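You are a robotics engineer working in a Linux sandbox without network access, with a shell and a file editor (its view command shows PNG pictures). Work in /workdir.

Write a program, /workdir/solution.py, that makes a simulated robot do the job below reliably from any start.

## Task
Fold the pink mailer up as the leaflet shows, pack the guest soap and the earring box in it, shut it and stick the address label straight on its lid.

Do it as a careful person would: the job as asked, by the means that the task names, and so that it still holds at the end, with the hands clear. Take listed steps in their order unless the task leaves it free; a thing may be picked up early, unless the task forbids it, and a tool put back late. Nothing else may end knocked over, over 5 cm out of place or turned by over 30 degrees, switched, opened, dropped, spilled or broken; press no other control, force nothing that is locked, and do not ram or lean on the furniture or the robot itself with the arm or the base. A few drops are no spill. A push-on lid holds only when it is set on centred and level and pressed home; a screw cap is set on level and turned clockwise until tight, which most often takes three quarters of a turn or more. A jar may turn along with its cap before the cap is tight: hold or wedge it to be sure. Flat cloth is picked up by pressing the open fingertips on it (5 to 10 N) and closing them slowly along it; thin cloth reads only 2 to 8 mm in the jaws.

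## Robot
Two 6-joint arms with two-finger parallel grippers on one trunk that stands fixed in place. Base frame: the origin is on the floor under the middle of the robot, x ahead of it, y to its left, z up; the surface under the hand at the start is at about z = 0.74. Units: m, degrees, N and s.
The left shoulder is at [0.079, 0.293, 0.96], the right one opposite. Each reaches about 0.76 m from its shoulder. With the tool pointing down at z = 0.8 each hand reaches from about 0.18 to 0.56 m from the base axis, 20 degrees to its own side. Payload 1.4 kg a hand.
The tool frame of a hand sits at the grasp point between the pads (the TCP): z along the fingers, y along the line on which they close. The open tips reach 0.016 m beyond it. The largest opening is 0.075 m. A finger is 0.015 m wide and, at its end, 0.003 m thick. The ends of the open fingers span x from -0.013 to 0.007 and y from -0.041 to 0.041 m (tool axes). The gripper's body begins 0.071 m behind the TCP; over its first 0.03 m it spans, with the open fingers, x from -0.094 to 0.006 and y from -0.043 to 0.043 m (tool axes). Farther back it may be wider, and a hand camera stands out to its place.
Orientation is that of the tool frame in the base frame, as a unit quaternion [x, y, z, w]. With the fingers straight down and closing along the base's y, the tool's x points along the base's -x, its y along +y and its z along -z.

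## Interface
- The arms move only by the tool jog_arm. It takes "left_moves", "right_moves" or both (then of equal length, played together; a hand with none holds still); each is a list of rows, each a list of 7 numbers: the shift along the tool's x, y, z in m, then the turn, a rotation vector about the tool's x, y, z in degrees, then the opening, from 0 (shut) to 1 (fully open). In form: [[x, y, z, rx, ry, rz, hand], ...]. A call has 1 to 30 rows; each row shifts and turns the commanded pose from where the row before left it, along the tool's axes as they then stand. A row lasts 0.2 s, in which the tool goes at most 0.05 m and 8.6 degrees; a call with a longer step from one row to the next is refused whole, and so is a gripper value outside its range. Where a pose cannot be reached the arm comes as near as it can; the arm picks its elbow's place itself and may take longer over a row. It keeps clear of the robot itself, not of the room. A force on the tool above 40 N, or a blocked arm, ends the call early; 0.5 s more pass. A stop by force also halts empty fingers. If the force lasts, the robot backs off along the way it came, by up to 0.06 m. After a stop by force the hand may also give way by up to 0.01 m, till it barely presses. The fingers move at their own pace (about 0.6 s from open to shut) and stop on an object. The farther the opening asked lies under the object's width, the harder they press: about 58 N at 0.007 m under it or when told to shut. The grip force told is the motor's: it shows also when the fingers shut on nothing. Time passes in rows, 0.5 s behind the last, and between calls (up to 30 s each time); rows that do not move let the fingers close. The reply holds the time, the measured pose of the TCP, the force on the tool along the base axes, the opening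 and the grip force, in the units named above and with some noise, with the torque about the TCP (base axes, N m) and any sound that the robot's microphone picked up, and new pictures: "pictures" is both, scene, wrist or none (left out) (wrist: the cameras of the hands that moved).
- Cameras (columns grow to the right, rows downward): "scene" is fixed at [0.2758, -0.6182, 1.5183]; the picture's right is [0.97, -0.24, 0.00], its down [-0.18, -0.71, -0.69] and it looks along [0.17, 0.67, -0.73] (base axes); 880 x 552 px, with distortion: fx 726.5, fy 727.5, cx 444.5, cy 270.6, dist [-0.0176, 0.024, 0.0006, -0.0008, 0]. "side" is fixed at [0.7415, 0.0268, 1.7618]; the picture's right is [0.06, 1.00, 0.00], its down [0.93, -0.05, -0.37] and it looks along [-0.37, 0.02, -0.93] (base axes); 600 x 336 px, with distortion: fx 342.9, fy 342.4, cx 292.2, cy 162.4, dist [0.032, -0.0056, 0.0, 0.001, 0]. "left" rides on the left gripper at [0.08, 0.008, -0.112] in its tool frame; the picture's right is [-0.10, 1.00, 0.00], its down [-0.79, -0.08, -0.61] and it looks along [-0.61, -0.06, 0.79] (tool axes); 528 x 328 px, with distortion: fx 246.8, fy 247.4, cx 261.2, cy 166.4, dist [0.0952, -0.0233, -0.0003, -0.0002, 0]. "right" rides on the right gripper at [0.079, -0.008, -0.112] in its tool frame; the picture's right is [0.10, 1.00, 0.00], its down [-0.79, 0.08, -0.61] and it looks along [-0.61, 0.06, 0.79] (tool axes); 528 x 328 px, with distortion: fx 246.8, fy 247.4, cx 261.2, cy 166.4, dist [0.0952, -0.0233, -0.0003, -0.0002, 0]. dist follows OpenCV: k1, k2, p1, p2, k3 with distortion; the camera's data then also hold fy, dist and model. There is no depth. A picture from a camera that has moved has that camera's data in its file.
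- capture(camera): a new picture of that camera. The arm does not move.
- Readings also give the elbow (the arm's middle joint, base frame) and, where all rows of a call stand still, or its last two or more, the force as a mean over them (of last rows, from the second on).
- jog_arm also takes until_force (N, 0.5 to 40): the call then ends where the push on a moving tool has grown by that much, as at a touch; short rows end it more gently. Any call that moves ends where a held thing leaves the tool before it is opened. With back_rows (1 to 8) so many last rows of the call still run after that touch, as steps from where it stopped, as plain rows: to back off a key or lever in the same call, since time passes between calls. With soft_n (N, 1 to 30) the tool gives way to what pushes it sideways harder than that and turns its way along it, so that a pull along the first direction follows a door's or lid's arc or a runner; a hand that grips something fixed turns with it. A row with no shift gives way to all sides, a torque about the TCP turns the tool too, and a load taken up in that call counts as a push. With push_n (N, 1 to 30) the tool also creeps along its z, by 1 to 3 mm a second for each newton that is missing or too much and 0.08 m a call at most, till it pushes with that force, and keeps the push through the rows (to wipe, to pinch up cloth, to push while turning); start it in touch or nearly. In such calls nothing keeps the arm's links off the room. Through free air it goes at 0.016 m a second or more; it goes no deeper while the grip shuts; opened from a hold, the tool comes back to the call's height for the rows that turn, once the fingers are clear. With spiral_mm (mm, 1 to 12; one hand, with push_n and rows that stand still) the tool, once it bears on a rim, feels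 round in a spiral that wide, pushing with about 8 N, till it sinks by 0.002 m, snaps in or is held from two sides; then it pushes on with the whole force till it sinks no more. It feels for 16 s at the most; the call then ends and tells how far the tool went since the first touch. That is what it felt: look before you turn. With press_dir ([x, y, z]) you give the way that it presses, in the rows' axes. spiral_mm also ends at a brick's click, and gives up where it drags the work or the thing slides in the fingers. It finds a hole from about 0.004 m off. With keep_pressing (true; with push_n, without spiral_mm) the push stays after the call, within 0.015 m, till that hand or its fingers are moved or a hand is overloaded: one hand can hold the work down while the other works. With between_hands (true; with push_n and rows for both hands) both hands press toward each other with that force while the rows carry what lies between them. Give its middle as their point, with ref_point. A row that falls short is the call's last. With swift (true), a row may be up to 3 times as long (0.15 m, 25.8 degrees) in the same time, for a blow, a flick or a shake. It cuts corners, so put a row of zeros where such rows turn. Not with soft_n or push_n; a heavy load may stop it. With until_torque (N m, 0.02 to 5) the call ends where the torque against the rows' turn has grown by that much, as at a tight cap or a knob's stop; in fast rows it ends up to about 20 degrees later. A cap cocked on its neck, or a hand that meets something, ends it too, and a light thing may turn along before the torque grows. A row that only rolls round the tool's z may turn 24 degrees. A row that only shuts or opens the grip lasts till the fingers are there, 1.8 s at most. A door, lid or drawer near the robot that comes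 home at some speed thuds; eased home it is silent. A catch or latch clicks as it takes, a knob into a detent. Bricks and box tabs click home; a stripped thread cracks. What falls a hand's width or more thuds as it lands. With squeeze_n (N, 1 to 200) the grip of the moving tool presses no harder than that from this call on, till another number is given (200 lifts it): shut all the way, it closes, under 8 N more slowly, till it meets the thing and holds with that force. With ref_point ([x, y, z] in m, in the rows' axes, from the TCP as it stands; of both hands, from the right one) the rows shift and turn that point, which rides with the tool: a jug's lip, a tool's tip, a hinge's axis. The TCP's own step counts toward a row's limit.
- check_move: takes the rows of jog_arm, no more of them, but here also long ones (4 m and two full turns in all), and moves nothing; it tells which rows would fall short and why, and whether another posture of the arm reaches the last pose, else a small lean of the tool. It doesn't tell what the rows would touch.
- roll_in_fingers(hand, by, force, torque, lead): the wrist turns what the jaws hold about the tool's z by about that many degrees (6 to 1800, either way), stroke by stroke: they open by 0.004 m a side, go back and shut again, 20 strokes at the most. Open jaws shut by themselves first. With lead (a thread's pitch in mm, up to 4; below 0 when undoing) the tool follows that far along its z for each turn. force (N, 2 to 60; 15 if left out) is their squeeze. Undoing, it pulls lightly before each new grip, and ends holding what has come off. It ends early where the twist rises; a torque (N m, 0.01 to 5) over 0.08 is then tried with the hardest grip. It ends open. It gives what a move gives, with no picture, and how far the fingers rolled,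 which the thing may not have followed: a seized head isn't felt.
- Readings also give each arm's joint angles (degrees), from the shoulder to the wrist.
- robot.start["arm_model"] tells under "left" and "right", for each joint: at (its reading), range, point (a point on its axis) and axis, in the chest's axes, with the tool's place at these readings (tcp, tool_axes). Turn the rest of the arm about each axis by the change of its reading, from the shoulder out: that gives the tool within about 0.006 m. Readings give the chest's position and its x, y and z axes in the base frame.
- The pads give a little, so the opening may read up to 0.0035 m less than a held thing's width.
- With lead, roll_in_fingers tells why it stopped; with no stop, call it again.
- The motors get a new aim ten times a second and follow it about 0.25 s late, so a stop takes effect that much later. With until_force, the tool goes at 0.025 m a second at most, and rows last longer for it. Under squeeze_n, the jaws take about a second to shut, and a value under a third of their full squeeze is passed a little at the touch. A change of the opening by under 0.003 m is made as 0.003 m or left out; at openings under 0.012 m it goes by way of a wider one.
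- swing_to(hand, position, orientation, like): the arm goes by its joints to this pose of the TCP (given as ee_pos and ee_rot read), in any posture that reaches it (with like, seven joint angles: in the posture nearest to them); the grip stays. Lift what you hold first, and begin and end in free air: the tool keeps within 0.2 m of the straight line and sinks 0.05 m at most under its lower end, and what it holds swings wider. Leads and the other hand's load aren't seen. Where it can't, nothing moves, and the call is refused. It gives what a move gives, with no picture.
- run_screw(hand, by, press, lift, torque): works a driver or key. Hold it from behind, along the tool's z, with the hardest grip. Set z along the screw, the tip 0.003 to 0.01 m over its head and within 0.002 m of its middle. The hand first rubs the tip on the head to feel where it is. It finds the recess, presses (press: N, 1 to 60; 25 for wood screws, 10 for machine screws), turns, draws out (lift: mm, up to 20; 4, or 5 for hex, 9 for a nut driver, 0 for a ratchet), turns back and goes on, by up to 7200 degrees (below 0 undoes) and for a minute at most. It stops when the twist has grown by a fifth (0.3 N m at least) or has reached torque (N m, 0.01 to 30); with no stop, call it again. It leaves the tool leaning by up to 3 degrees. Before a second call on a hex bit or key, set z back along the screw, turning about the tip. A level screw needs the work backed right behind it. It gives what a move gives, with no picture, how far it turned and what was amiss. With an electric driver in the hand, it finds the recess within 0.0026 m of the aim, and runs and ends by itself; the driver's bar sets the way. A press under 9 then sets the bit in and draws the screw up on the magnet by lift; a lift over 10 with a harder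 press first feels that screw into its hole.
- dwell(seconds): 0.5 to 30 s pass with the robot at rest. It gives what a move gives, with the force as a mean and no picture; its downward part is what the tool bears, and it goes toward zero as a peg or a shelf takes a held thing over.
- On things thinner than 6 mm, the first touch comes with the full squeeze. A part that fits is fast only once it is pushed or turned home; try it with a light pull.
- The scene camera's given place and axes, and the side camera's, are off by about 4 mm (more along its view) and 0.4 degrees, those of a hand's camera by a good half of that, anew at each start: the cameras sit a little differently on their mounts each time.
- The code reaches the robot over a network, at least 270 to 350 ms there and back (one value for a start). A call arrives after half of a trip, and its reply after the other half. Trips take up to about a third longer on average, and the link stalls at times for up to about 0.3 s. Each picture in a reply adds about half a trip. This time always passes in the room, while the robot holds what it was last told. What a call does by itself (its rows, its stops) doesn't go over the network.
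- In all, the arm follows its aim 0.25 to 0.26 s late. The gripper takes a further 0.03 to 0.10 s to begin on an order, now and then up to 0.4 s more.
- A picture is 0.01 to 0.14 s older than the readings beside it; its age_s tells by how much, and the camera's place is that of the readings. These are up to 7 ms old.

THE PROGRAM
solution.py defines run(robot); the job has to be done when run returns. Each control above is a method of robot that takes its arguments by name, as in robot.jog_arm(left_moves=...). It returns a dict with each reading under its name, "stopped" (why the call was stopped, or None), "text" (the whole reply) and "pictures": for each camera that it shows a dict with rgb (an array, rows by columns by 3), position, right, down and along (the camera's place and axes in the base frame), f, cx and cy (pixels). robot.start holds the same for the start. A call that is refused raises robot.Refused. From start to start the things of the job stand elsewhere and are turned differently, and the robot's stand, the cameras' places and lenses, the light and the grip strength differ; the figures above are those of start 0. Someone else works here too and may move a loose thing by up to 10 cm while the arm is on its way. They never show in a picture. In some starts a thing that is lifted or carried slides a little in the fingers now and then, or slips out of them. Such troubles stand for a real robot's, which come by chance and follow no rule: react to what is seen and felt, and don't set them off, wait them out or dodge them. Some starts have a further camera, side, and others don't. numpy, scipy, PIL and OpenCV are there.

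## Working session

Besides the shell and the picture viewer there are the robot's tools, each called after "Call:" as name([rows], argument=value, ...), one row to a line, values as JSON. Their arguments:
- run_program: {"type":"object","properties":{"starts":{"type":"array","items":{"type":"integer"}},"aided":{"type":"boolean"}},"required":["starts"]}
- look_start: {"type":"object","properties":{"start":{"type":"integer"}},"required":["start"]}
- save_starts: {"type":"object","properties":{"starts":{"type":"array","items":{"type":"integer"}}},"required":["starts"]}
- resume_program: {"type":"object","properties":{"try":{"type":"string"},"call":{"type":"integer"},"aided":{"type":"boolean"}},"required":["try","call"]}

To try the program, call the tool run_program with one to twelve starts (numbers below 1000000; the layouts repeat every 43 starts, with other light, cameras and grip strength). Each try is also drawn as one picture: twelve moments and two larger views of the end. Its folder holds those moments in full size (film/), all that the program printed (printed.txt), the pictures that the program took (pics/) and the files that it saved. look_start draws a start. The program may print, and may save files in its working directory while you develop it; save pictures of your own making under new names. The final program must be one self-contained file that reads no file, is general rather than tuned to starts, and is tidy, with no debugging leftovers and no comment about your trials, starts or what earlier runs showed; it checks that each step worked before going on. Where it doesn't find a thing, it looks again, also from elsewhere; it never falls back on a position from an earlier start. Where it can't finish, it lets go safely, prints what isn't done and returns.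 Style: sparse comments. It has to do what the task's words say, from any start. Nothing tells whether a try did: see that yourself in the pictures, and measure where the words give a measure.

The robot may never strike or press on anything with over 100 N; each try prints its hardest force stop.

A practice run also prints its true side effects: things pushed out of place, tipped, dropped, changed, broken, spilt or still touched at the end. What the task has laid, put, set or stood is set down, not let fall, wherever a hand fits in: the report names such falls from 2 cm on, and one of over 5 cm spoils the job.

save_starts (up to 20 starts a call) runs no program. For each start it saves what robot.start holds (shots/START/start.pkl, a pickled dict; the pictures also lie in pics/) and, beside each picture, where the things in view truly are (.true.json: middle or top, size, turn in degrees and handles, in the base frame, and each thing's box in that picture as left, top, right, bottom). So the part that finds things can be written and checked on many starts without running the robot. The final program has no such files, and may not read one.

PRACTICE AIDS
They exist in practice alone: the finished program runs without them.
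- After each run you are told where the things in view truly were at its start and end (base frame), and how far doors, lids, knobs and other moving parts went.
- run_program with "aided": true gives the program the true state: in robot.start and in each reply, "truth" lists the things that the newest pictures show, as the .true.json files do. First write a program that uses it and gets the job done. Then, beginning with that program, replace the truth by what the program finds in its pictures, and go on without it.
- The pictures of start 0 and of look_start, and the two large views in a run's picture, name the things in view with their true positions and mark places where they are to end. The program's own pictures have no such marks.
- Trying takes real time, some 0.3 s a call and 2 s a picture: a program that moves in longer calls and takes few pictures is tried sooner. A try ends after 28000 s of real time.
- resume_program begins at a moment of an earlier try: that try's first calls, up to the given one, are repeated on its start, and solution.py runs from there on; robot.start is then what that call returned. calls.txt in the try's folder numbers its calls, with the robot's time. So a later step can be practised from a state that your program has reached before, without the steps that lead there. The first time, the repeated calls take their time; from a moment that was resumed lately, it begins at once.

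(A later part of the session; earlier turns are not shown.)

```bash
cd /workdir; cat dev/sol_hybrid.py; sed -n 690,940p dev/core.py
```

```text
import sys; sys.path.insert(0,'/workdir/dev')
from first import *
class J(Dev,Job): FORCE=('shut','label'); HELP=False
def run(robot): runjob(robot,J,script)
        score = cv2.matchTemplate(padded, 2.0 * mask.astype(np.float32) - ring, cv2.TM_CCORR) / ring.sum()
        j, i = np.unravel_index(score.argmax(), score.shape)
        if score[j, i] > best[0]:
            best = (score[j, i], flat_pose(*grid[j, i, :2], yaw))
    return best


def find_block(views, kind, size, base, centre, half, yaws=range(0, 180, 10)):
    """The score and pose of a block of that kind and size, standing at height base within half of centre."""
    grid, shape = table_grid(centre, half + 50, 4, base), rectangle(size[0] / 2, size[1] / 2)
    seen = np.array([evidence(view, kind, grid, size[2]) for view in views])
    seen = np.clip((seen + 0.5 * (seen > 0)).sum(0), -1, 1)
    seen[(grid[..., 0] > FAR) | (grid[..., 0] < NEAR)] = -1
    score, P = match(seen, grid, [shape], yaws, 10)
    corners = [(x, y, base + z) for x, y in shape for z in (0, size[2])]
    views = [(view, view.marks(kind)) for view in views if np.nan_to_num(view.sample(view.marks(kind), view.project(at(P, [Z * (base + size[2])])))) > 0]

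    def overlap(P):
        total = 0
        for view, marks in views:
            outline = cv2.convexHull(np.round(16 * view.project(at(P, corners))).astype(np.int32))
            total += marks[cv2.fillConvexPoly(np.zeros(marks.shape, np.uint8), outline, 1, shift=4) > 0].sum()
        return total

    return score, climb(overlap, P, (3, 1.5, 0.7), 1.5)


def table_edge(views):
    """The x of the table's near edge."""
    grid = table_grid((540, 0), 420, 5, 0)[:, :73]
    wood, card = (np.array([evidence(view, kind, grid) for view in views]) for kind in ("wood", "card"))
    votes = (np.where(wood > 0, 1, 0.6 * wood) * (card < 0) - 0.04).sum((0, 1))
    return grid[0, np.cumsum(votes).argmin(), 0]


def match_blank(view, grid, yaws):
    return match(evidence(view, "card", grid), grid, [panel[3] for panel in PANELS.values()], yaws)


# ---------------------------------------------------------------- moving

def facing(point, body):
    """Tool axes with the fingers along point and the gripper's body, opposite its camera, toward body."""
    z = unit(point)
    x = unit(z * (z @ body) - body)
    return np.c_[x, np.cross(z, x), z]


def leaning(*tilts):
    """The fingers' direction: down, tilted by each (direction, angle)."""
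    return unit(sum((np.asarray(d) * sin(a) / cos(a) for d, a in tilts), -Z))


def placed(M, p, R, tip=TIP):
    return M @ pose(np.asarray(p, float) - R @ tip, R)


class Rig:
    def __init__(self, robot):
        self.robot = robot
        self.reply = robot.start
        axes = Rotation.from_matrix(np.array(self.reply["chest axes"]).T).as_matrix()
        chest = pose(1000 * np.array(self.reply["chest position"]), axes)
        self.arms = {h: Arm(self.reply["arm_model"][h], chest) for h in HANDS}
        self.aim = {h: self.reading(h) for h in HANDS}
        self.gap = {h: OPEN for h in HANDS}
        self.adrift = set()
        self.clicks = 0
        self.tints = {}
        self.floor = dict.fromkeys(HANDS, 0.0)

    def reading(self, hand):
        return pose(1000 * np.array(self.reply[hand + "_ee_pos"]),
                    Rotation.from_quat(self.reply[hand + "_ee_rot"]).as_matrix())

    def joints(self, hand):
        return np.array(self.reply[hand + "_joint angles"], float)[Arm.JOINTS]

    def width(self, hand):
        return 1000 * self.reply[hand + "_width"]

    def tool(self, hand):
        return self.arms[hand].truly(self.joints(hand), self.reading(hand))

    def command(self, hand, T, force=(0, 0, 0), tip=TIP, moment=(0, 0, 0)):
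        arm = self.arms[hand]
        q = arm.joints_near(T, self.joints(hand), tip)
        lead = arm.strain(q, force, tip, moment)
        while abs(lead).max() > 0.5 and arm.room(q + lead) < 3:
            lead *= 0.85
        return arm.forward(q + lead)

    def reaches(self, hand, *poses, room=5, margin=3):
        arm = self.arms[hand]
        try:
            for T in poses:
                q = arm.joints_for(T, margin=margin)
                arm.solve(pose(8 * unit(T[:3, 3] - arm.points[1])) @ T, q)
                if arm.room(q) < room or q[2] > 148:
                    return False
        except Unreachable:
            return False
        return True

    def balls(self, hand, T):
        return self.arms[hand].hull(self.arms[hand].joints_near(T, self.arms[hand].guess(T), TIP))

    def apart(self, left, right):
        """The clearance between the arms with their tools at these poses."""
        (a, ra), (b, rb) = self.balls("left", left), self.balls("right", right)
        return (np.linalg.norm(a[:, None] - b, axis=2) - ra[:, None] - rb).min()

    def eased(self, hand, T, most=40):
        """T, with the fingers leaning away from or toward the shoulder as far as is needed to reach it."""
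        tip = at(T, TIP)
        outward = unit((tip - self.arms[hand].points[0]) * (1, 1, 0))
        for lean in sorted(range(-most, most + 1, 4), key=lambda a: abs(a - 1)):
            leant = about(tip, np.cross(outward, Z) * lean) @ T
            if self.reaches(hand, leant):
                return leant
        raise Unreachable("a place is out of reach")

    def plumb(self, hand, T):
        """T, eased so that the tip is under the wrist, where a drag on it neither lifts it nor digs it in."""
        arm, T = self.arms[hand], self.eased(hand, T)
        tip = at(T, TIP)
        link, outward = tip - arm.chain(arm.solve(T))[1][3], unit((tip - arm.points[0]) * (1, 1, 0))
        return self.eased(hand, about(tip, np.cross(Z, outward) * np.degrees(np.arctan2(link @ outward, -link[2]))) @ T)

    def play(self, paths, gaps=None, rest=0, pictures="none", load=None, **options):
        """Runs rows of commanded poses. With a load named, they end where it leaves the fingers."""
        gaps = gaps or {}
        paths = {h: list(paths.get(h) or [self.aim[h]]) for h in HANDS if h in paths or h in gaps}
        count = max(len(p) for p in [*paths.values(), *map(np.atleast_1d, gaps.values())]) + rest
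        pad = lambda items: list(items) + [items[-1]] * (count - len(items))
        paths = {h: pad(p) for h, p in paths.items()}
        gaps = {h: pad(np.atleast_1d(gaps.get(h, self.gap[h]))) for h in paths}
        done = 0
        while done < count:
            part, rows = {}, {}
            for h, path in paths.items():
                part[h] = [self.aim[h]]
                for T in path[done:done + 30]:
                    d = offset(inv(part[h][-1]) @ T)
                    share = min(1, 49 / (np.linalg.norm(d[:3]) + 1e-9), 8.5 / (np.linalg.norm(d[3:]) + 1e-9))
                    part[h].append(part[h][-1] @ nudge(share * d))
                steps = [offset(inv(a) @ b) / (1000, 1000, 1000, 1, 1, 1) for a, b in zip(part[h], part[h][1:])]
                rows[h + "_moves"] = [[*map(float, s), float(np.clip(g / OPEN, 0, 1))]
                                      for s, g in zip(steps, gaps[h][done:])]
            row = min(count - done, 30)
            try:
                self.reply = self.robot.jog_arm(**rows, pictures=pictures if done + row == count else "none", **options)
            except self.robot.Refused as refusal:
                raise Blocked(str(refusal))
            self.clicks += "click" in str(self.reply.get("heard", ""))
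            why = self.reply["stopped"] or "".join(str(v) for k, v in self.reply.items() if "out of reach" in k)
            named = re.search(r"row (\d+)", why)
            row = min(row, int(named.group(1))) if named else row
            done += row
            for h in paths:
                self.gap[h] = gaps[h][done - 1]
                self.aim[h] = self.reading(h) if why else part[h][row]
            if why:
                self.adrift |= set(HANDS)
                if "left the tool" not in why:
                    raise Blocked(why)
                if load:
                    raise Trouble(f"the {load} slipped out of the fingers")

    def settle(self):
        """After a stop the commanded pose is known only roughly; a swing in free air sets it anew."""
        for hand in sorted(self.adrift):
            T = self.aim[hand]
            try:
                self.reply = self.robot.swing_to(
                    hand=hand, position=list(T[:3, 3] / 1000), like=list(self.reply[hand + "_joint angles"]),
                    orientation=list(Rotation.from_matrix(T[:3, :3]).as_quat()))
            except self.robot.Refused:
                continue
            self.adrift.discard(hand)

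    def line(self, hand, commands, step=35.0, turn=8.0, start=None):
        path, last = [], self.aim[hand] if start is None else start
        for T in commands:
            d = offset(inv(last) @ T)
            n = max(1, int(np.ceil(max(np.linalg.norm(d[:3]) / step, np.linalg.norm(d[3:]) / turn) - 1e-6)))
            path += [blend(last, T, (i + 1) / n) for i in range(n)]
            last = T
        return path

    def route(self, hand, poses, step=35.0, turn=8.0, start=None):
        return self.line(hand, [self.command(hand, T) for T in poses], step, turn, start)

    def swing(self, hand, T, start=None):
        """Rows to T on which the tool goes straight and the wrist rolls the way that its range allows."""
        arm = self.arms[hand]
        start = self.aim[hand] if start is None else start
        a, b = arm.solve(start, self.joints(hand)), arm.joints_for(T)
        end = arm.forward(b)
        for n in range(1, 80):
            d = offset(inv(start) @ end)
            if n < max(np.linalg.norm(d[:3]) / 45, np.linalg.norm(d[3:]) / 8.3):
                continue
            path = [start] + [arm.forward(a + (b - a) * (i + 1) / n) for i in range(n)]
            for i, P in enumerate(path[1:]):
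                P[2, 3] = max(P[2, 3], start[2, 3] + (end[2, 3] - start[2, 3]) * (i + 1) / n - 3)
            steps = np.array([offset(inv(p) @ q) for p, q in zip(path, path[1:])])
            if np.linalg.norm(steps[:, :3], axis=1).max() < 48 and np.linalg.norm(steps[:, 3:], axis=1).max() < 8.5:
                return path[1:]
        raise Unreachable("no way to a pose")

    def rise(self, hand, height, step=30.0):
        lack = height - at(self.tool(hand), TIP)[2]
        if lack < 8:
            return []
        try:
            return self.route(hand, [self.eased(hand, pose(Z * lack) @ self.tool(hand))], step)
        except Unreachable:
            return self.line(hand, [pose(Z * lack) @ self.reading(hand)], step)

    def cross(self, hand, T, height, step=30.0, start=None):
        """Rows across at a clear height and down to T."""
        above = self.eased(hand, pose(Z * max(0, height - at(T, TIP)[2])) @ T)
        path = self.swing(hand, above, start)
        return path if np.allclose(above, T) else path + self.route(hand, [T], step, start=path[-1])

    def view(self, camera):
        pictures = self.reply.setdefault("pictures", {})
        if camera not in pictures:
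            pictures[camera] = self.robot.capture(camera=camera)["pictures"][camera]
        return View(pictures[camera], self.tints.get(camera, CARD_TINT))

    def balance(self, camera, M):
        """Learns a camera's tint from the blank at M and the table round it."""
        view, colours = self.look(camera), []
        for kind, beyond, shade in (("card", -15, 0), ("wood", 15, vec(-0.04, 0.08, -0.26))):
            u = view.project(at(M, OUTLINE[:, 0] + beyond * OUTLINE[:, 2]))
            u = u[(view.sample(view.colour(kind), u) > 0) & (view.sample(view.rgb[..., 0].astype(float), u) < 238)]
            colours += list(np.stack([view.sample(view.log[..., i], u) for i in range(3)], 1) - shade)
        if len(colours) > 30:
            self.tints[camera] = self.tints.get(camera, CARD_TINT) + np.median(colours - np.mean(colours, 1)[:, None], 0)

    def look(self, camera):
        """A picture with its camera's true place."""
        view = self.view(camera)
        if camera in HANDS:
            view.T = self.camera(camera, view)
        return view

    def camera(self, hand, view):
        return self.arms[hand].truly(self.joints(hand), view.T) @ self.arms[hand].mount
```

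```bash
cd /workdir; for s in 216 223 218; do echo == $s; cat runs/062_start$s/printed.txt | head -30; done; cat dev/dry.py
```

```text
== 216
trying again: the blank is out of reach
trying again: the blank is out of reach
trying again: the blank is out of reach
trying again: the blank is out of reach
trying again: the blank is out of reach
trying again: the blank is out of reach
trying again: the blank is out of reach
trying again: the blank is out of reach
trying again: the blank is out of reach
trying again: the blank is out of reach
placing the blank: bring blank failed: the blank is out of reach
trying again: the blank is out of reach
trying again: the blank is out of reach
trying again: the blank is out of reach
trying again: the blank is out of reach
trying again: the blank is out of reach
trying again: the blank is out of reach
trying again: the blank is out of reach
trying again: the blank is out of reach
trying again: the blank is out of reach
trying again: the blank is out of reach
placing the blank: bring blank failed: the blank is out of reach
trying again: the blank is out of reach
trying again: the blank is out of reach
trying again: the blank is out of reach
trying again: the blank is out of reach
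trying again: the blank is out of reach
trying again: the blank is out of reach
trying again: the blank is out of reach
trying again: the blank is out of reach
== 223
trying again: the blank is out of reach
trying again: the blank is out of reach
trying again: the blank is out of reach
trying again: the blank is out of reach
trying again: the blank is out of reach
placing the blank: bring blank failed: the blank is out of reach
trying again: the blank is out of reach
trying again: the blank is out of reach
trying again: the blank is out of reach
trying again: the blank is out of reach
trying again: the blank is out of reach
trying again: the blank is out of reach
trying again: the blank is out of reach
trying again: the blank is out of reach
trying again: the blank is out of reach
trying again: the blank is out of reach
placing the blank: bring blank failed: the blank is out of reach
trying again: the blank is out of reach
trying again: the blank is out of reach
trying again: the blank is out of reach
trying again: the blank is out of reach
trying again: the blank is out of reach
trying again: the blank is out of reach
trying again: the blank is out of reach
trying again: the blank is out of reach
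trying again: the blank is out of reach
trying again: the blank is out of reach
placing the blank: bring blank failed: the blank is out of reach
Not done: placing the blank; folding the ears and the front wall; locking the side walls; packing the soap and the earring box; shutting the lid; sticking the label on
== 218
trying again: the mailer is not to be seen
locking the side walls: the mailer is not to be seen
locking the side walls: the mailer is not to be seen
locking the side walls: the mailer is not to be seen
Not done: locking the side walls; packing the soap and the earring box; shutting the lid; sticking the label on
import sys,os; sys.path.insert(0,'/workdir/dev'); sys.path.insert(0,'/workdir')
import solution, harness
for n in sys.argv[1:]:
    os.makedirs(f'/tmp/d_start{n}',exist_ok=True); os.chdir(f'/tmp/d_start{n}')
    f=harness.Fake(int(n),getattr(solution,'RESS',{}).get(int(n))); solution.run(f); print(n,'calls',f.n,'sim time',round(f.r['clock']))
```

```bash
cd /workdir; cp dev/sol_hybrid.py solution.py; cat dev/first.py | head -150
```

```text
"dev top level: dry runs, and hybrid runs in which vision is logged against the truth"
import job,warnings; warnings.simplefilter("ignore")
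from job import *
from harness import *
fake=lambda j:isinstance(j.robot.rb,Fake)
TRUE={'label':'address label'}
def true_state(t,A):
    c=1000*np.array(t['centre']); A=dict(A)
    rock=t['tilt'] if t['tilt']>2 and c[2]>743.5 else 0; A['base']=rock
    if 'back' in A: A['back']-=rock
    return flat_pose(c[0],c[1],t['yaw'])@pose((0,-51.5*(1-cos(rock)),0)),A
class Dev:
    bias=np.eye(4); HELP=True
    def note(j,e):
        j.robot.say('TROUBLE',str(e)[:110],[f'{x.name}:{x.lineno}' for x in traceback.extract_tb(e.__traceback__)][1:5]); return e
    def truth(j,n):
        n=TRUE.get(n,n); t=j.robot.O.get(n) or common.load(startno()%43)[1][n]
        return j.bias@flat_pose(1000*t['centre'][0],1000*t['centre'][1],t['yaw'])@pose(R=rot(Z*90*(n=='guest soap')))
    def calibrate(j):
        ok=super().calibrate()
        if fake(j): return True
        t=j.robot.fresh.get('pink mailer')
        if t: j.bias=j.M@inv(true_state(t,{})[0]); j.robot.say('   calibrated',ok,'bias',offset(inv(true_state(t,{})[0])@j.M)[[0,1,2,5]],*[j.arms[h].error for h in HANDS])
        return ok
    def locate(j,*unsure,free=False):
        if fake(j): j.loose|=set(unsure); return
        before=dict(j.angles); t0=time.process_time(); err=None
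        j.share=0
        try: j.share=super().locate(*unsure,free=free)
        except Trouble as e: err=e
        p=j.robot; t=p.fresh.get('pink mailer'); out=f"   see{'F' if free else ''} {j.share:.2f} {time.process_time()-t0:.1f}s"
        A=truth_of({'truth':p.fresh.values()})[1]
        if t:
            M,A=true_state(t,A); M=j.bias@M; d=offset(inv(M)@j.M)[[0,1,5]]; out+=f' {np.round(d).astype(int)}'
            if j.HELP and (np.hypot(*d[:2])>9 or abs(d[2])>5): j.M=M; out+=' HELPED'; err=None
        else: A.pop('back',0)
        for n,a in A.items():
            e=j.angles[n]-a
            if abs(e)>(4 if n in('back','lid','front') else 8):
                out+=f" {short(n) if n!='base' else 'R'}:{j.angles[n]:.0f}/{a:.0f}"
                if j.HELP and abs(e)>20 and (n in unsure or free and n in j.loose) and n!='base' and 'top' not in n and 'inner' not in n: j.angles[n]=a; out+='HELPED'
        p.say(out); p.sights.append(dict(n=p.n,before=before,unsure=unsure,free=free,M=j.M,angles=dict(j.angles)))
        if err: raise err
    def seek(j,name,views,guess=None):
        if fake(j): return j.truth(name)
        return super().seek(name,views,guess)
    def inside(j,name):
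        d=(inv(j.M)@(j.things[name] if fake(j) else j.truth(name)))[:2,3]; true=tuple(d) if (abs(d)<(70,36)).all() else None
        if fake(j): return true
        r=super().inside(name)
        if j.HELP and (bool(r)!=bool(true) or r and np.linalg.norm(d-r)>9): j.robot.say('   inside HELPED',r,true); j.things[name]=turned_like(j.truth(name),j.M,name); return true
        return r
    def label_fit(j):
        if fake(j): return (0,0,0)
        r=super().label_fit(); j.robot.say('   label fit',r and np.array(r),'true',offset(inv(j.M@LABEL_PLACE)@turned_like(j.truth('label'),j.M,'label'))[[0,1,5]]); return r
def spy(j):
    old=job.find_block
    def find(views,kind,size,base,centre,half,*a):
        if fake(j): return 0.9,(j.feeder if kind=='label' else j.things[kind])
        s,P=old(views,kind,size,base,centre,half,*a); T=j.truth(kind)
        j.robot.say(f'   find {kind.split()[-1]} {s:.2f}',np.round(offset(inv(T)@turned_like(P,T,kind))[[0,1,5]]).astype(int)); return s,P
    job.find_block=find
def faked(cls):
    "in dry runs the ops are taken to work"
    cls.sight=lambda *a,**k:True; cls.balance=lambda *a:0; cls.look=lambda j,h:View(j.robot.start['pictures']['scene'])
    cls.holds=lambda *a:1; cls.chase=lambda *a:0; cls.lag=lambda *a:0
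    Stroke.rebase=lambda s,t=0:s; Stroke.stay=lambda s:0; Stroke.touched=lambda s,h:0; Stroke.reached=lambda s:s.p
    def wide(n,w):
        old=getattr(cls,n)
        def g(j,*a):
            j.width=lambda h:w(*a)
            try: return old(j,*a)
            finally: j.__dict__.pop('width',None)
        g.__name__=n; setattr(cls,n,g)
    wide('put',lambda n,*a:SIZES[n][0]); wide('fold_wing',lambda *a:6); wide('shut_lid',lambda *a:30)
    ot=cls.take_label
    def tl(j,*R):
        Stroke.reached=lambda s:s.p+12*Z*(s.force[2]>8)
        try: return ot(j,*R)
        finally: Stroke.reached=lambda s:s.p
    cls.take_label=tl
    op=cls.pin_wall
    def pw(j,h):
        Stroke.reached=lambda s:s.p+5*Z
        try: return op(j,h)
        finally: Stroke.reached=lambda s:s.p
    cls.pin_wall=pw
    oh=cls.haul
    def haul(j,g,*S):
        keep=[(s.p,s.R) for s in S]; oh(j,g,*S)
        for s,k in zip(S,keep): s.p,s.R=k
    cls.haul=haul
    ol=cls.lock_side
    def lock(j,st,*a): ol(j,st,*a); j.locked.add(st.hand)
    cls.lock_side=lock
    of=cls.fold_front
    def ff(j,h): of(j,h); j.angles.update(base=15,back=0)
    ff.__name__='fold_front'; cls.fold_front=ff
STAGES=['prepare','arrange','make_creases','make_walls','fill','shut','label']
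def script(j,frm=0,to=7):
    if fake(j) and not hasattr(type(j),'isfaked'): faked(type(j)); type(j).isfaked=1
    spy(j)
    fails=0
    for n in STAGES[frm:to]:
        j.robot.force=n in getattr(j,'FORCE',())
        while True:
            try:
                if fails and j.feeder is not None: j.clear(*j.loose)
                getattr(j,n)(); break
            except Trouble as e:
                j.note(e); j.robot.say('## FAILED',n); fails+=1
                if fails>1: return j.give_up()
        j.robot.say('##','labelled' if n=='label' else n,f"{j.reply['clock']:.0f}s",j.M[:2,3],round(yaw_of(j.M)),*([j.edge,j.leaflet[:2,3]] if n=='prepare' else [j.work[:2,3]] if n=='arrange' else []))
```

Call:
run_program(starts=[216,223,218,217,224], aided=true)

```text
start 216: the program ran to its end; ended at 69 s after 31 calls; force stops 0; side effects: none; picture: runs/063_start216/film.png
truly, at the start (base frame, m): pink mailer middle [0.285, -0.017, 0.741], turned -102.0 degrees; guest soap middle [0.574, 0.233, 0.749], turned 175.0 degrees; pink mailer inside top [0.289, -0.018, 0.743], turned -102.0 degrees; earring box middle [0.431, 0.361, 0.749], turned 165.0 degrees; address label middle [0.378, -0.335, 0.815], turned -123.0 degrees; pink mailer right back ear middle [0.341, -0.144, 0.741], turned to 0.0 degrees (shut 90.0, open 0.0); pink mailer back wall middle [0.365, -0.034, 0.741], turned to -0.0 degrees (shut 90.0, open 0.0); pink mailer right outer wall middle [0.26, -0.139, 0.741], turned to -0.0 degrees (shut 90.0, open 0.0); pink mailer right wall top middle [0.253, -0.172, 0.741], turned to -0.0 degrees (shut 90.0, open 0.0); pink mailer right lid wing middle [0.423, -0.153, 0.741], turned to 0.0 degrees (shut 90.0, open 0.0); pink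 mailer right front ear middle [0.183, -0.111, 0.741], turned to -0.0 degrees (shut 90.0, open 0.0); pink mailer lid middle [0.444, -0.05, 0.741], turned to -0.0 degrees (shut 90.0, open 0.0); pink mailer front wall middle [0.205, -0.001, 0.741], turned to 0.0 degrees (shut 90.0, open 0.0); pink mailer right inner wall middle [0.246, -0.204, 0.741], turned to -0.0 degrees (shut 90.0, open 0.0); pink mailer left back ear middle [0.386, 0.076, 0.741], turned to 0.0 degrees (shut 90.0, open 0.0); pink mailer left outer wall middle [0.31, 0.104, 0.741], turned to -0.0 degrees (shut 90.0, open 0.0)
truly, at the end (base frame, m): pink mailer middle [0.285, -0.017, 0.741], turned -102.0 degrees; guest soap middle [0.574, 0.233, 0.749], turned 175.0 degrees; pink mailer inside top [0.289, -0.018, 0.743], turned -102.0 degrees; earring box middle [0.431, 0.361, 0.749], turned 165.0 degrees; address label middle [0.378, -0.335, 0.815], turned -123.0 degrees; pink mailer right inner wall middle [0.246, -0.204, 0.741], turned to -0.0 degrees (shut 90.0, open 0.0); pink mailer left inner wall middle [0.323, 0.169, 0.741], turned to -0.0 degrees (shut 90.0, open 0.0); pink mailer left wall top middle [0.317, 0.137, 0.741], turned to -0.0 degrees (shut 90.0, open 0.0); pink mailer right wall top middle [0.253, -0.172, 0.741], turned to -0.0 degrees (shut 90.0, open 0.0); pink mailer left front ear middle [0.229, 0.109, 0.741], turned to -0.0 degrees (shut 90.0, open 0.0); pink mailer left outer wall middle [0.31, 0.104, 0.741], turned to -0.0 degrees (shut 90.0, open 0.0); pink mailer right outer wall middle [0.26, -0.139, 0.741], turned to -0.0 degrees (shut 90.0, open 0.0); pink mailer right front ear middle [0.183, -0.111, 0.741], turned to -0.0 degrees (shut 90.0, open 0.0); pink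 mailer right back ear middle [0.341, -0.144, 0.741], turned to 0.0 degrees (shut 90.0, open 0.0); pink mailer left back ear middle [0.386, 0.076, 0.741], turned to 0.0 degrees (shut 90.0, open 0.0); pink mailer front wall middle [0.205, -0.001, 0.741], turned to 0.0 degrees (shut 90.0, open 0.0)
truly, parts that move: pink mailer right back ear turns from 90 (shut) to 0 (open) degrees: 0 at the start, 0 to 0 on the way, 0 at the end; pink mailer back wall turns from 90 (shut) to 0 (open) degrees: -0 at the start, -0 to -0 on the way, -0 at the end; pink mailer right outer wall turns from 90 (shut) to 0 (open) degrees: -0 at the start, -0 to -0 on the way, -0 at the end; pink mailer right wall top turns from 90 (shut) to 0 (open) degrees: -0 at the start, -0 to -0 on the way, -0 at the end; pink mailer right lid wing turns from 90 (shut) to 0 (open) degrees: 0 at the start, 0 to 0 on the way, 0 at the end; pink mailer right front ear turns from 90 (shut) to 0 (open) degrees: -0 at the start, -0 to -0 on the way, -0 at the end; pink mailer lid turns from 90 (shut) to 0 (open) degrees: -0 at the start, -0 to -0 on the way, -0 at the end; pink mailer front wall turns from 90 (shut) to 0 (open) degrees: 0 at the start, 0 to 0 on the way, 0 at the end

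start 223: the program ran to its end; ended at 162 s after 67 calls; force stops 0; side effects: none; picture: runs/063_start223/film.png
truly, at the start (base frame, m): pink mailer middle [0.346, -0.045, 0.741], turned 111.0 degrees; guest soap middle [0.435, 0.188, 0.749], turned 100.0 degrees; pink mailer inside top [0.342, -0.047, 0.743], turned 111.0 degrees; earring box middle [0.292, 0.264, 0.749], turned 130.0 degrees; address label middle [0.271, -0.424, 0.815], turned -118.0 degrees; pink mailer left outer wall middle [0.39, -0.161, 0.741], turned to -0.0 degrees (shut 90.0, open 0.0); pink mailer left back ear middle [0.311, -0.179, 0.741], turned to 0.0 degrees (shut 90.0, open 0.0); pink mailer left wall top middle [0.402, -0.193, 0.741], turned to -0.0 degrees (shut 90.0, open 0.0); pink mailer left inner wall middle [0.414, -0.224, 0.741], turned to -0.0 degrees (shut 90.0, open 0.0); pink mailer right inner wall middle [0.278, 0.133, 0.741], turned to -0.0 degrees (shut 90.0, open 0.0); pink mailer right wall top middle [0.29, 0.102, 0.741], turned to -0.0 degrees (shut 90.0, open 0.0); pink mailer left front ear middle [0.461, -0.122, 0.741], turned to -0.0 degrees (shut 90.0, open 0.0); pink mailer right outer wall middle [0.302, 0.07, 0.741], turned to -0.0 degrees (shut 90.0, open 0.0); pink mailer right front ear middle [0.381, 0.088, 0.741], turned to -0.0 degrees (shut 90.0, open 0.0); pink mailer left lid wing middle [0.231, -0.201, 0.741], turned to 0.0 degrees (shut 90.0, open 0.0); pink mailer back wall middle [0.269, -0.075, 0.741], turned to -0.0 degrees (shut 90.0, open 0.0)
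truly, at the end (base frame, m): pink mailer middle [0.356, -0.04, 0.742], turned 149.0 degrees; guest soap middle [0.406, 0.327, 0.749], turned 160.0 degrees; pink mailer inside top [0.354, -0.043, 0.743], turned 149.0 degrees; earring box middle [0.292, 0.264, 0.749], turned 130.0 degrees; address label middle [0.271, -0.424, 0.815], turned -118.0 degrees; pink mailer left lid wing middle [0.364, -0.233, 0.742], turned to 0.0 degrees (shut 90.0, open 0.0); pink mailer lid middle [0.274, -0.18, 0.742], turned to 0.0 degrees (shut 90.0, open 0.0); pink mailer tuck flap middle [0.235, -0.246, 0.742], turned to -0.0 degrees (shut 90.0, open 0.0); pink mailer right front ear middle [0.3, 0.087, 0.742], turned to 0.0 degrees (shut 90.0, open 0.0); pink mailer left back ear middle [0.412, -0.166, 0.742], turned to 0.0 degrees (shut 90.0, open 0.0); pink mailer back wall middle [0.315, -0.111, 0.742], turned to -0.0 degrees (shut 90.0, open 0.0); pink mailer front wall middle [0.398, 0.031, 0.742], turned to -0.0 degrees (shut 90.0, open 0.0); pink mailer right outer wall middle [0.25, 0.023, 0.742], turned to 0.0 degrees (shut 90.0, open 0.0); pink mailer right wall top middle [0.22, 0.04, 0.742], turned to -0.0 degrees (shut 90.0, open 0.0); pink mailer right inner wall middle [0.192, 0.057, 0.742], turned to -0.0 degrees (shut 90.0, open 0.0); label feeder middle [0.315, -0.447, 0.777], turned -118.0 degrees
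truly, parts that move: pink mailer left outer wall turns from 90 (shut) to 0 (open) degrees: -0 at the start, -0 to -0 on the way, -0 at the end; pink mailer left back ear turns from 90 (shut) to 0 (open) degrees: 0 at the start, 0 to 0 on the way, 0 at the end; pink mailer left wall top turns from 90 (shut) to 0 (open) degrees: -0 at the start, -0.1 to -0 on the way, -0.1 at the end; pink mailer left inner wall turns from 90 (shut) to 0 (open) degrees: -0 at the start, -0 to 0.1 on the way, 0.1 at the end; pink mailer right inner wall turns from 90 (shut) to 0 (open) degrees: -0 at the start, -0 to -0 on the way, -0 at the end; pink mailer right wall top turns from 90 (shut) to 0 (open) degrees: -0 at the start, -0 to -0 on the way, -0 at the end; pink mailer left front ear turns from 90 (shut) to 0 (open) degrees: -0 at the start, -0 to -0 on the way, 0 at the end; pink mailer right outer wall turns from 90 (shut) to 0 (open) degrees: -0 at the start, -0 to -0 on the way, 0 at the end

start 218: the program ran to its end; ended at 587 s after 198 calls; force stops 0; side effects: none; picture: runs/063_start218/film.png
truly, at the start (base frame, m): pink mailer middle [0.505, 0.099, 0.741], turned 38.0 degrees; guest soap middle [0.6, 0.377, 0.749], turned 169.0 degrees; pink mailer inside top [0.503, 0.102, 0.743], turned 38.0 degrees; earring box middle [0.363, 0.381, 0.749], turned -165.0 degrees; address label middle [0.454, -0.205, 0.815], turned -116.0 degrees; pink mailer left inner wall middle [0.355, -0.018, 0.741], turned to -0.0 degrees (shut 90.0, open 0.0); pink mailer left wall top middle [0.381, 0.002, 0.741], turned to -0.0 degrees (shut 90.0, open 0.0); pink mailer left outer wall middle [0.408, 0.023, 0.741], turned to -0.0 degrees (shut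 90.0, open 0.0); pink mailer left back ear middle [0.367, 0.094, 0.741], turned to 0.0 degrees (shut 90.0, open 0.0); pink mailer tuck flap middle [0.359, 0.288, 0.741], turned to -0.0 degrees (shut 90.0, open 0.0); pink mailer lid middle [0.406, 0.227, 0.741], turned to -0.0 degrees (shut 90.0, open 0.0); pink mailer left lid wing middle [0.323, 0.163, 0.741], turned to 0.0 degrees (shut 90.0, open 0.0); pink mailer left front ear middle [0.466, -0.034, 0.741], turned to -0.0 degrees (shut 90.0, open 0.0); pink mailer back wall middle [0.455, 0.164, 0.741], turned to -0.0 degrees (shut 90.0, open 0.0); pink mailer right lid wing middle [0.488, 0.291, 0.741], turned to 0.0 degrees (shut 90.0, open 0.0); pink mailer right back ear middle [0.545, 0.232, 0.741], turned to 0.0 degrees (shut 90.0, open 0.0)
truly, at the end (base frame, m): pink mailer middle [0.412, 0.125, 0.741], turned -97.0 degrees; guest soap middle [0.421, 0.16, 0.752], turned 172.0 degrees; pink mailer inside top [0.416, 0.125, 0.743], turned -97.0 degrees; earring box middle [0.407, 0.099, 0.752], turned 172.0 degrees; address label middle [0.454, -0.205, 0.815], turned -116.0 degrees; pink mailer right lid wing middle [0.454, 0.015, 0.852], turned to 0.1 degrees (shut 90.0, open 0.0); pink mailer right wall top middle [0.401, 0.036, 0.803], turned to 81.3 degrees (shut 90.0, open 0.0); pink mailer left lid wing middle [0.479, 0.222, 0.852], turned to 0.1 degrees (shut 90.0, open 0.0); pink mailer left wall top middle [0.423, 0.215, 0.803], turned to 83.6 degrees (shut 90.0, open 0.0); pink mailer right front ear middle [0.372, 0.039, 0.771], turned to 89.4 degrees (shut 90.0, open 0.0); pink mailer right outer wall middle [0.401, 0.032, 0.772], turned to 89.6 degrees (shut 90.0, open 0.0); pink mailer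 right inner wall middle [0.402, 0.039, 0.774], turned to 98.0 degrees (shut 90.0, open 0.0); pink mailer left front ear middle [0.394, 0.218, 0.771], turned to 89.4 degrees (shut 90.0, open 0.0); pink mailer right back ear middle [0.43, 0.032, 0.771], turned to 89.4 degrees (shut 90.0, open 0.0); pink mailer left outer wall middle [0.424, 0.218, 0.772], turned to 89.6 degrees (shut 90.0, open 0.0); pink mailer left inner wall middle [0.423, 0.211, 0.774], turned to 95.7 degrees (shut 90.0, open 0.0)
truly, parts that move: pink mailer left inner wall turns from 90 (shut) to 0 (open) degrees: -0 at the start, -0 to 110.3 on the way, 95.7 at the end; pink mailer left wall top turns from 90 (shut) to 0 (open) degrees: -0 at the start, -0 to 96.1 on the way, 83.6 at the end; pink mailer left outer wall turns from 90 (shut) to 0 (open) degrees: -0 at the start, -0 to 90.6 on the way, 89.6 at the end; pink mailer left back ear turns from 90 (shut) to 0 (open) degrees: 0 at the start, 0 to 172 on the way, 89.4 at the end; pink mailer tuck flap turns from 90 (shut) to 0 (open) degrees: -0 at the start, -0 to -0 on the way, 0 at the end; pink mailer lid turns from 90 (shut) to 0 (open) degrees: -0 at the start, -2.1 to 0.4 on the way, -1.5 at the end; pink mailer left lid wing turns from 90 (shut) to 0 (open) degrees: 0 at the start, 0 to 0.1 on the way, 0.1 at the end; pink mailer left front ear turns from 90 (shut) to 0 (open) degrees: -0 at the start, -12.5 to 172 on the way, 89.4 at the end

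start 217: the program ran to its end; ended at 829 s after 255 calls; force stops 0; side effects: none; picture: runs/063_start217/film.png
truly, at the start (base frame, m): pink mailer middle [0.342, 0.098, 0.741], turned -135.0 degrees; guest soap middle [0.487, 0.348, 0.749], turned 20.0 degrees; pink mailer inside top [0.345, 0.095, 0.743], turned -135.0 degrees; earring box middle [0.308, 0.303, 0.749], turned -20.0 degrees; address label middle [0.377, -0.407, 0.815], turned -60.0 degrees; pink mailer right back ear middle [0.32, -0.039, 0.741], turned to 0.0 degrees (shut 90.0, open 0.0); pink mailer right outer wall middle [0.255, 0.01, 0.741], turned to -0.0 degrees (shut 90.0, open 0.0); pink mailer right wall top middle [0.231, -0.014, 0.741], turned to -0.0 degrees (shut 90.0, open 0.0); pink mailer right inner wall middle [0.208, -0.038, 0.741], turned to -0.0 degrees (shut 90.0, open 0.0); pink mailer front wall middle [0.284, 0.155, 0.741], turned to 0.0 degrees (shut 90.0, open 0.0); pink mailer right lid wing middle [0.384, -0.091, 0.741], turned to 0.0 degrees (shut 90.0, open 0.0); pink mailer right front ear middle [0.206, 0.074, 0.741], turned to -0.0 degrees (shut 90.0, open 0.0); pink mailer left front ear middle [0.364, 0.234, 0.741], turned to -0.0 degrees (shut 90.0, open 0.0); pink mailer back wall middle [0.4, 0.04, 0.741], turned to -0.0 degrees (shut 90.0, open 0.0); pink mailer left outer wall middle [0.429, 0.186, 0.741], turned to -0.0 degrees (shut 90.0, open 0.0); pink mailer lid middle [0.457, -0.017, 0.741], turned to -0.0 degrees (shut 90.0, open 0.0)
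truly, at the end (base frame, m): pink mailer middle [0.42, 0.01, 0.741], turned -38.0 degrees; guest soap middle [0.387, 0.031, 0.752], turned 53.0 degrees; pink mailer inside top [0.423, 0.013, 0.743], turned -38.0 degrees; earring box middle [0.432, -0.009, 0.752], turned 51.0 degrees; address label middle [0.435, -0.002, 0.802], turned -38.0 degrees; pink mailer left wall top middle [0.35, 0.066, 0.803], turned to 81.2 degrees (shut 90.0, open 0.0); pink mailer left back ear middle [0.367, 0.088, 0.77], turned to 89.5 degrees (shut 90.0, open 0.0); pink mailer left outer wall middle [0.347, 0.068, 0.772], turned to 89.6 degrees (shut 90.0, open 0.0); pink mailer left lid wing middle [0.361, 0.059, 0.778], turned to 102.0 degrees (shut 90.0, open 0.0); pink mailer left inner wall middle [0.353, 0.064, 0.774], turned to 98.0 degrees (shut 90.0, open 0.0); pink mailer front wall middle [0.388, -0.031, 0.772], turned to 89.3 degrees (shut 90.0, open 0.0); pink mailer tuck flap middle [0.39, -0.028, 0.771], turned to 88.1 degrees (shut 90.0, open 0.0); pink mailer left front ear middle [0.332, 0.043, 0.771], turned to 89.5 degrees (shut 90.0, open 0.0); pink mailer right front ear middle [0.473, -0.069, 0.771], turned to 89.5 degrees (shut 90.0, open 0.0); pink mailer right wall top middle [0.491, -0.046, 0.802], turned to 93.8 degrees (shut 90.0, open 0.0); pink mailer lid middle [0.421, 0.01, 0.8], turned to 91.5 degrees (shut 90.0, open 0.0)
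truly, parts that move: pink mailer right back ear turns from 90 (shut) to 0 (open) degrees: 0 at the start, 0 to 172 on the way, 89.5 at the end; pink mailer right outer wall turns from 90 (shut) to 0 (open) degrees: -0 at the start, -0 to 90.4 on the way, 89.6 at the end; pink mailer right wall top turns from 90 (shut) to 0 (open) degrees: -0 at the start, -0 to 99.1 on the way, 93.8 at the end; pink mailer right inner wall turns from 90 (shut) to 0 (open) degrees: -0 at the start, -0 to 110 on the way, 85.6 at the end; pink mailer front wall turns from 90 (shut) to 0 (open) degrees: 0 at the start, 0 to 146.4 on the way, 89.3 at the end; pink mailer right lid wing turns from 90 (shut) to 0 (open) degrees: 0 at the start, -1.3 to 172 on the way, 103.2 at the end; pink mailer right front ear turns from 90 (shut) to 0 (open) degrees: -0 at the start, -27.9 to 172 on the way, 89.5 at the end; pink mailer left front ear turns from 90 (shut) to 0 (open) degrees: -0 at the start, -27.9 to 172 on the way, 89.5 at the end

start 224: the program ran to its end; ended at 1012 s after 332 calls; force stops 1, the hardest at 40 N; side effects: none; picture: runs/063_start224/film.png
truly, at the start (base frame, m): pink mailer middle [0.521, -0.014, 0.741], turned 124.0 degrees; guest soap middle [0.468, 0.291, 0.749], turned 93.0 degrees; pink mailer inside top [0.518, -0.016, 0.743], turned 124.0 degrees; earring box middle [0.386, 0.201, 0.749], turned 34.0 degrees; address label middle [0.555, -0.334, 0.815], turned -77.0 degrees; pink mailer tuck flap middle [0.322, -0.147, 0.741], turned to -0.0 degrees (shut 90.0, open 0.0); pink mailer lid middle [0.386, -0.104, 0.741], turned to -0.0 degrees (shut 90.0, open 0.0); pink mailer left lid wing middle [0.444, -0.191,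 0.741], turned to 0.0 degrees (shut 90.0, open 0.0); pink mailer back wall middle [0.453, -0.06, 0.741], turned to -0.0 degrees (shut 90.0, open 0.0); pink mailer right lid wing middle [0.328, -0.018, 0.741], turned to 0.0 degrees (shut 90.0, open 0.0); pink mailer left back ear middle [0.517, -0.152, 0.741], turned to 0.0 degrees (shut 90.0, open 0.0); pink mailer right back ear middle [0.392, 0.035, 0.741], turned to 0.0 degrees (shut 90.0, open 0.0); pink mailer right inner wall middle [0.415, 0.145, 0.741], turned to -0.0 degrees (shut 90.0, open 0.0); pink mailer right wall top middle [0.433, 0.117, 0.741], turned to -0.0 degrees (shut 90.0, open 0.0); pink mailer left outer wall middle [0.59, -0.117, 0.741], turned to -0.0 degrees (shut 90.0, open 0.0); pink mailer right outer wall middle [0.452, 0.089, 0.741], turned to -0.0 degrees (shut 90.0, open 0.0)
truly, at the end (base frame, m): pink mailer middle [0.433, 0.005, 0.741], turned -28.0 degrees; guest soap middle [0.401, 0.024, 0.752], turned -118.0 degrees; pink mailer inside top [0.435, 0.008, 0.743], turned -28.0 degrees; address label middle [0.451, -0.004, 0.802], turned -29.0 degrees; pink mailer left wall top middle [0.353, 0.048, 0.803], turned to 81.9 degrees (shut 90.0, open 0.0); pink mailer left back ear middle [0.367, 0.073, 0.77], turned to 89.5 degrees (shut 90.0, open 0.0); pink mailer left lid wing middle [0.365, 0.043, 0.778], turned to 102.4 degrees (shut 90.0, open 0.0); pink mailer left outer wall middle [0.35, 0.049, 0.772], turned to 89.6 degrees (shut 90.0, open 0.0); pink mailer left inner wall middle [0.357, 0.046, 0.774], turned to 97.3 degrees (shut 90.0, open 0.0); pink mailer front wall middle [0.408, -0.041, 0.772], turned to 89.2 degrees (shut 90.0, open 0.0); pink mailer tuck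 flap middle [0.41, -0.038, 0.771], turned to 88.1 degrees (shut 90.0, open 0.0); pink mailer back wall middle [0.457, 0.05, 0.772], turned to 91.2 degrees (shut 90.0, open 0.0); pink mailer left front ear middle [0.339, 0.022, 0.771], turned to 89.6 degrees (shut 90.0, open 0.0); pink mailer lid middle [0.433, 0.005, 0.8], turned to 91.5 degrees (shut 90.0, open 0.0); pink mailer right front ear middle [0.498, -0.064, 0.771], turned to 89.6 degrees (shut 90.0, open 0.0); pink mailer right wall top middle [0.512, -0.038, 0.802], turned to 93.8 degrees (shut 90.0, open 0.0)
truly, parts that move: pink mailer tuck flap turns from 90 (shut) to 0 (open) degrees: -0 at the start, -0 to 115.4 on the way, 88.1 at the end; pink mailer lid turns from 90 (shut) to 0 (open) degrees: -0 at the start, -4 to 91.5 on the way, 91.5 at the end; pink mailer left lid wing turns from 90 (shut) to 0 (open) degrees: 0 at the start, 0 to 172 on the way, 102.4 at the end; pink mailer back wall turns from 90 (shut) to 0 (open) degrees: -0 at the start, -0 to 91.3 on the way, 91.2 at the end; pink mailer right lid wing turns from 90 (shut) to 0 (open) degrees: 0 at the start, 0 to 172 on the way, 103.2 at the end; pink mailer left back ear turns from 90 (shut) to 0 (open) degrees: 0 at the start, 0 to 172 on the way, 89.5 at the end; pink mailer right back ear turns from 90 (shut) to 0 (open) degrees: 0 at the start, 0 to 172 on the way, 89.5 at the end; pink mailer right inner wall turns from 90 (shut) to 0 (open) degrees: -0 at the start, -0 to 111.8 on the way, 85.5 at the end
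```

```bash
cd /workdir; cp dev/final_062.py solution.py; for s in 216 223 218 217 224; do echo == $s; grep -E "TROUBLE|FAILED|Error|label fit|^##|calibrated" runs/063_start$s/log.txt | cut -c1-220 | uniq | head -24; done
```

```text
== 216
   calibrated True bias [-4.4 -1.5 -0.2  3. ] [-2.6  0.8 -0.3  4.   0.  -0.7] [ 2.2 -2.8  3.4 -6.  -0.2  1.4]
## prepare 27s [283.6 -11.1] -99 177.0 [630.2 -13.8]
TROUBLE the blank is out of reach ['bring_blank:1129']
TROUBLE bring blank failed: the blank is out of reach ['arrange:1227', 'until:1198']
## FAILED arrange
TROUBLE the blank is out of reach ['bring_blank:1129']
TROUBLE bring blank failed: the blank is out of reach ['arrange:1227', 'until:1198']
## FAILED arrange
== 223
   calibrated True bias [ 6.4 17.9  0.4 -0.3] [ 0.6  0.2  0.3  4.2  2.  -0. ] [-0.1  0.5  0.1  4.2 -0.1 -0.5]
## prepare 52s [326.3 -44.5] 111 187.0 [636.5 -96.3]
TROUBLE the blank is out of reach ['bring_blank:1129']
TROUBLE bring blank failed: the blank is out of reach ['arrange:1227', 'until:1198']
## FAILED arrange
TROUBLE the blank is out of reach ['bring_blank:1129']
TROUBLE bring blank failed: the blank is out of reach ['arrange:1227', 'until:1198']
## FAILED arrange
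== 218
   calibrated True bias [-6.   5.6 -0.5 -0.5] [-0.1 -0.2  0.4  1.4 -0.2  2.2] [-0.6  1.2 -1.2  4.6 -0.3  0.3]
## prepare 31s [496.8  98.3] 38 242.0 [720.1  38.1]
## arrange 138s [401.1 116.8] -80 [380. 130.]
## make_creases 351s [384.1 133.9] -96
## make_walls 489s [396.6 126.7] -97
## fill 557s [401.8 125.8] -97
TROUBLE a place is out of reach ['fold_tuck:725', 'hold_lid:701', 'arrive:59', 'cross:912']
TROUBLE fold tuck failed: a place is out of reach ['shut:1264', 'crease:1201', 'until:1198']
## FAILED shut
TROUBLE a place is out of reach ['fold_tuck:725', 'hold_lid:701', 'arrive:59', 'cross:912']
TROUBLE fold tuck failed: a place is out of reach ['shut:1264', 'crease:1201', 'until:1198']
## FAILED shut
== 217
   calibrated True bias [ 3.6  0.7 -0.7  0.4] [-0.4 -0.4  0.3 -0.2 -2.   0.3] [ 0.7 -0.3  0.5  0.7  3.1  1.4]
## prepare 24s [340.3  95.2] -135 197.0 [642.  18.]
## arrange 77s [364.6  19.8] -96 [365.  10.]
## make_creases 281s [372.1  16.7] -96
## make_walls 407s [398.3   9.7] -91
## fill 475s [409.3   8.7] -91
## shut 726s [434.5  -7.7] -103
   label fit [-0.2 -2.9 -1.8] true [-1.1  1.8  0.5]
## labelled 829s [417.6   5.7] -38
== 224
   calibrated True bias [ 9.1  5.6 -0.5  0.1] [-0.5  0.6 -0.   3.  -0.1 -4.1] [ 1.1 -0.7  1.   0.3  1.2  0.1]
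## prepare 28s [511.3  -8.8] 124 327.0 [774.5  89.7]
## arrange 183s [417.4  12.5] -97 [412.  10.]
TROUBLE stopped in row 14 (left hand): the force on the tool passed its limit at 40 N (the readings are from after the ['fold_front:429', 'run:262', 'play:855']
## make_creases 440s [415.4   5.7] -94
## make_walls 673s [415.9  11.7] -95
## fill 740s [426.3  12.5] -97
## shut 910s [428.9   8.8] -98
   label fit [-0.3 -3.2 -4.5] true [ 2.5  2.5 -1.1]
## labelled 1012s [420.2   8.5] -28
```

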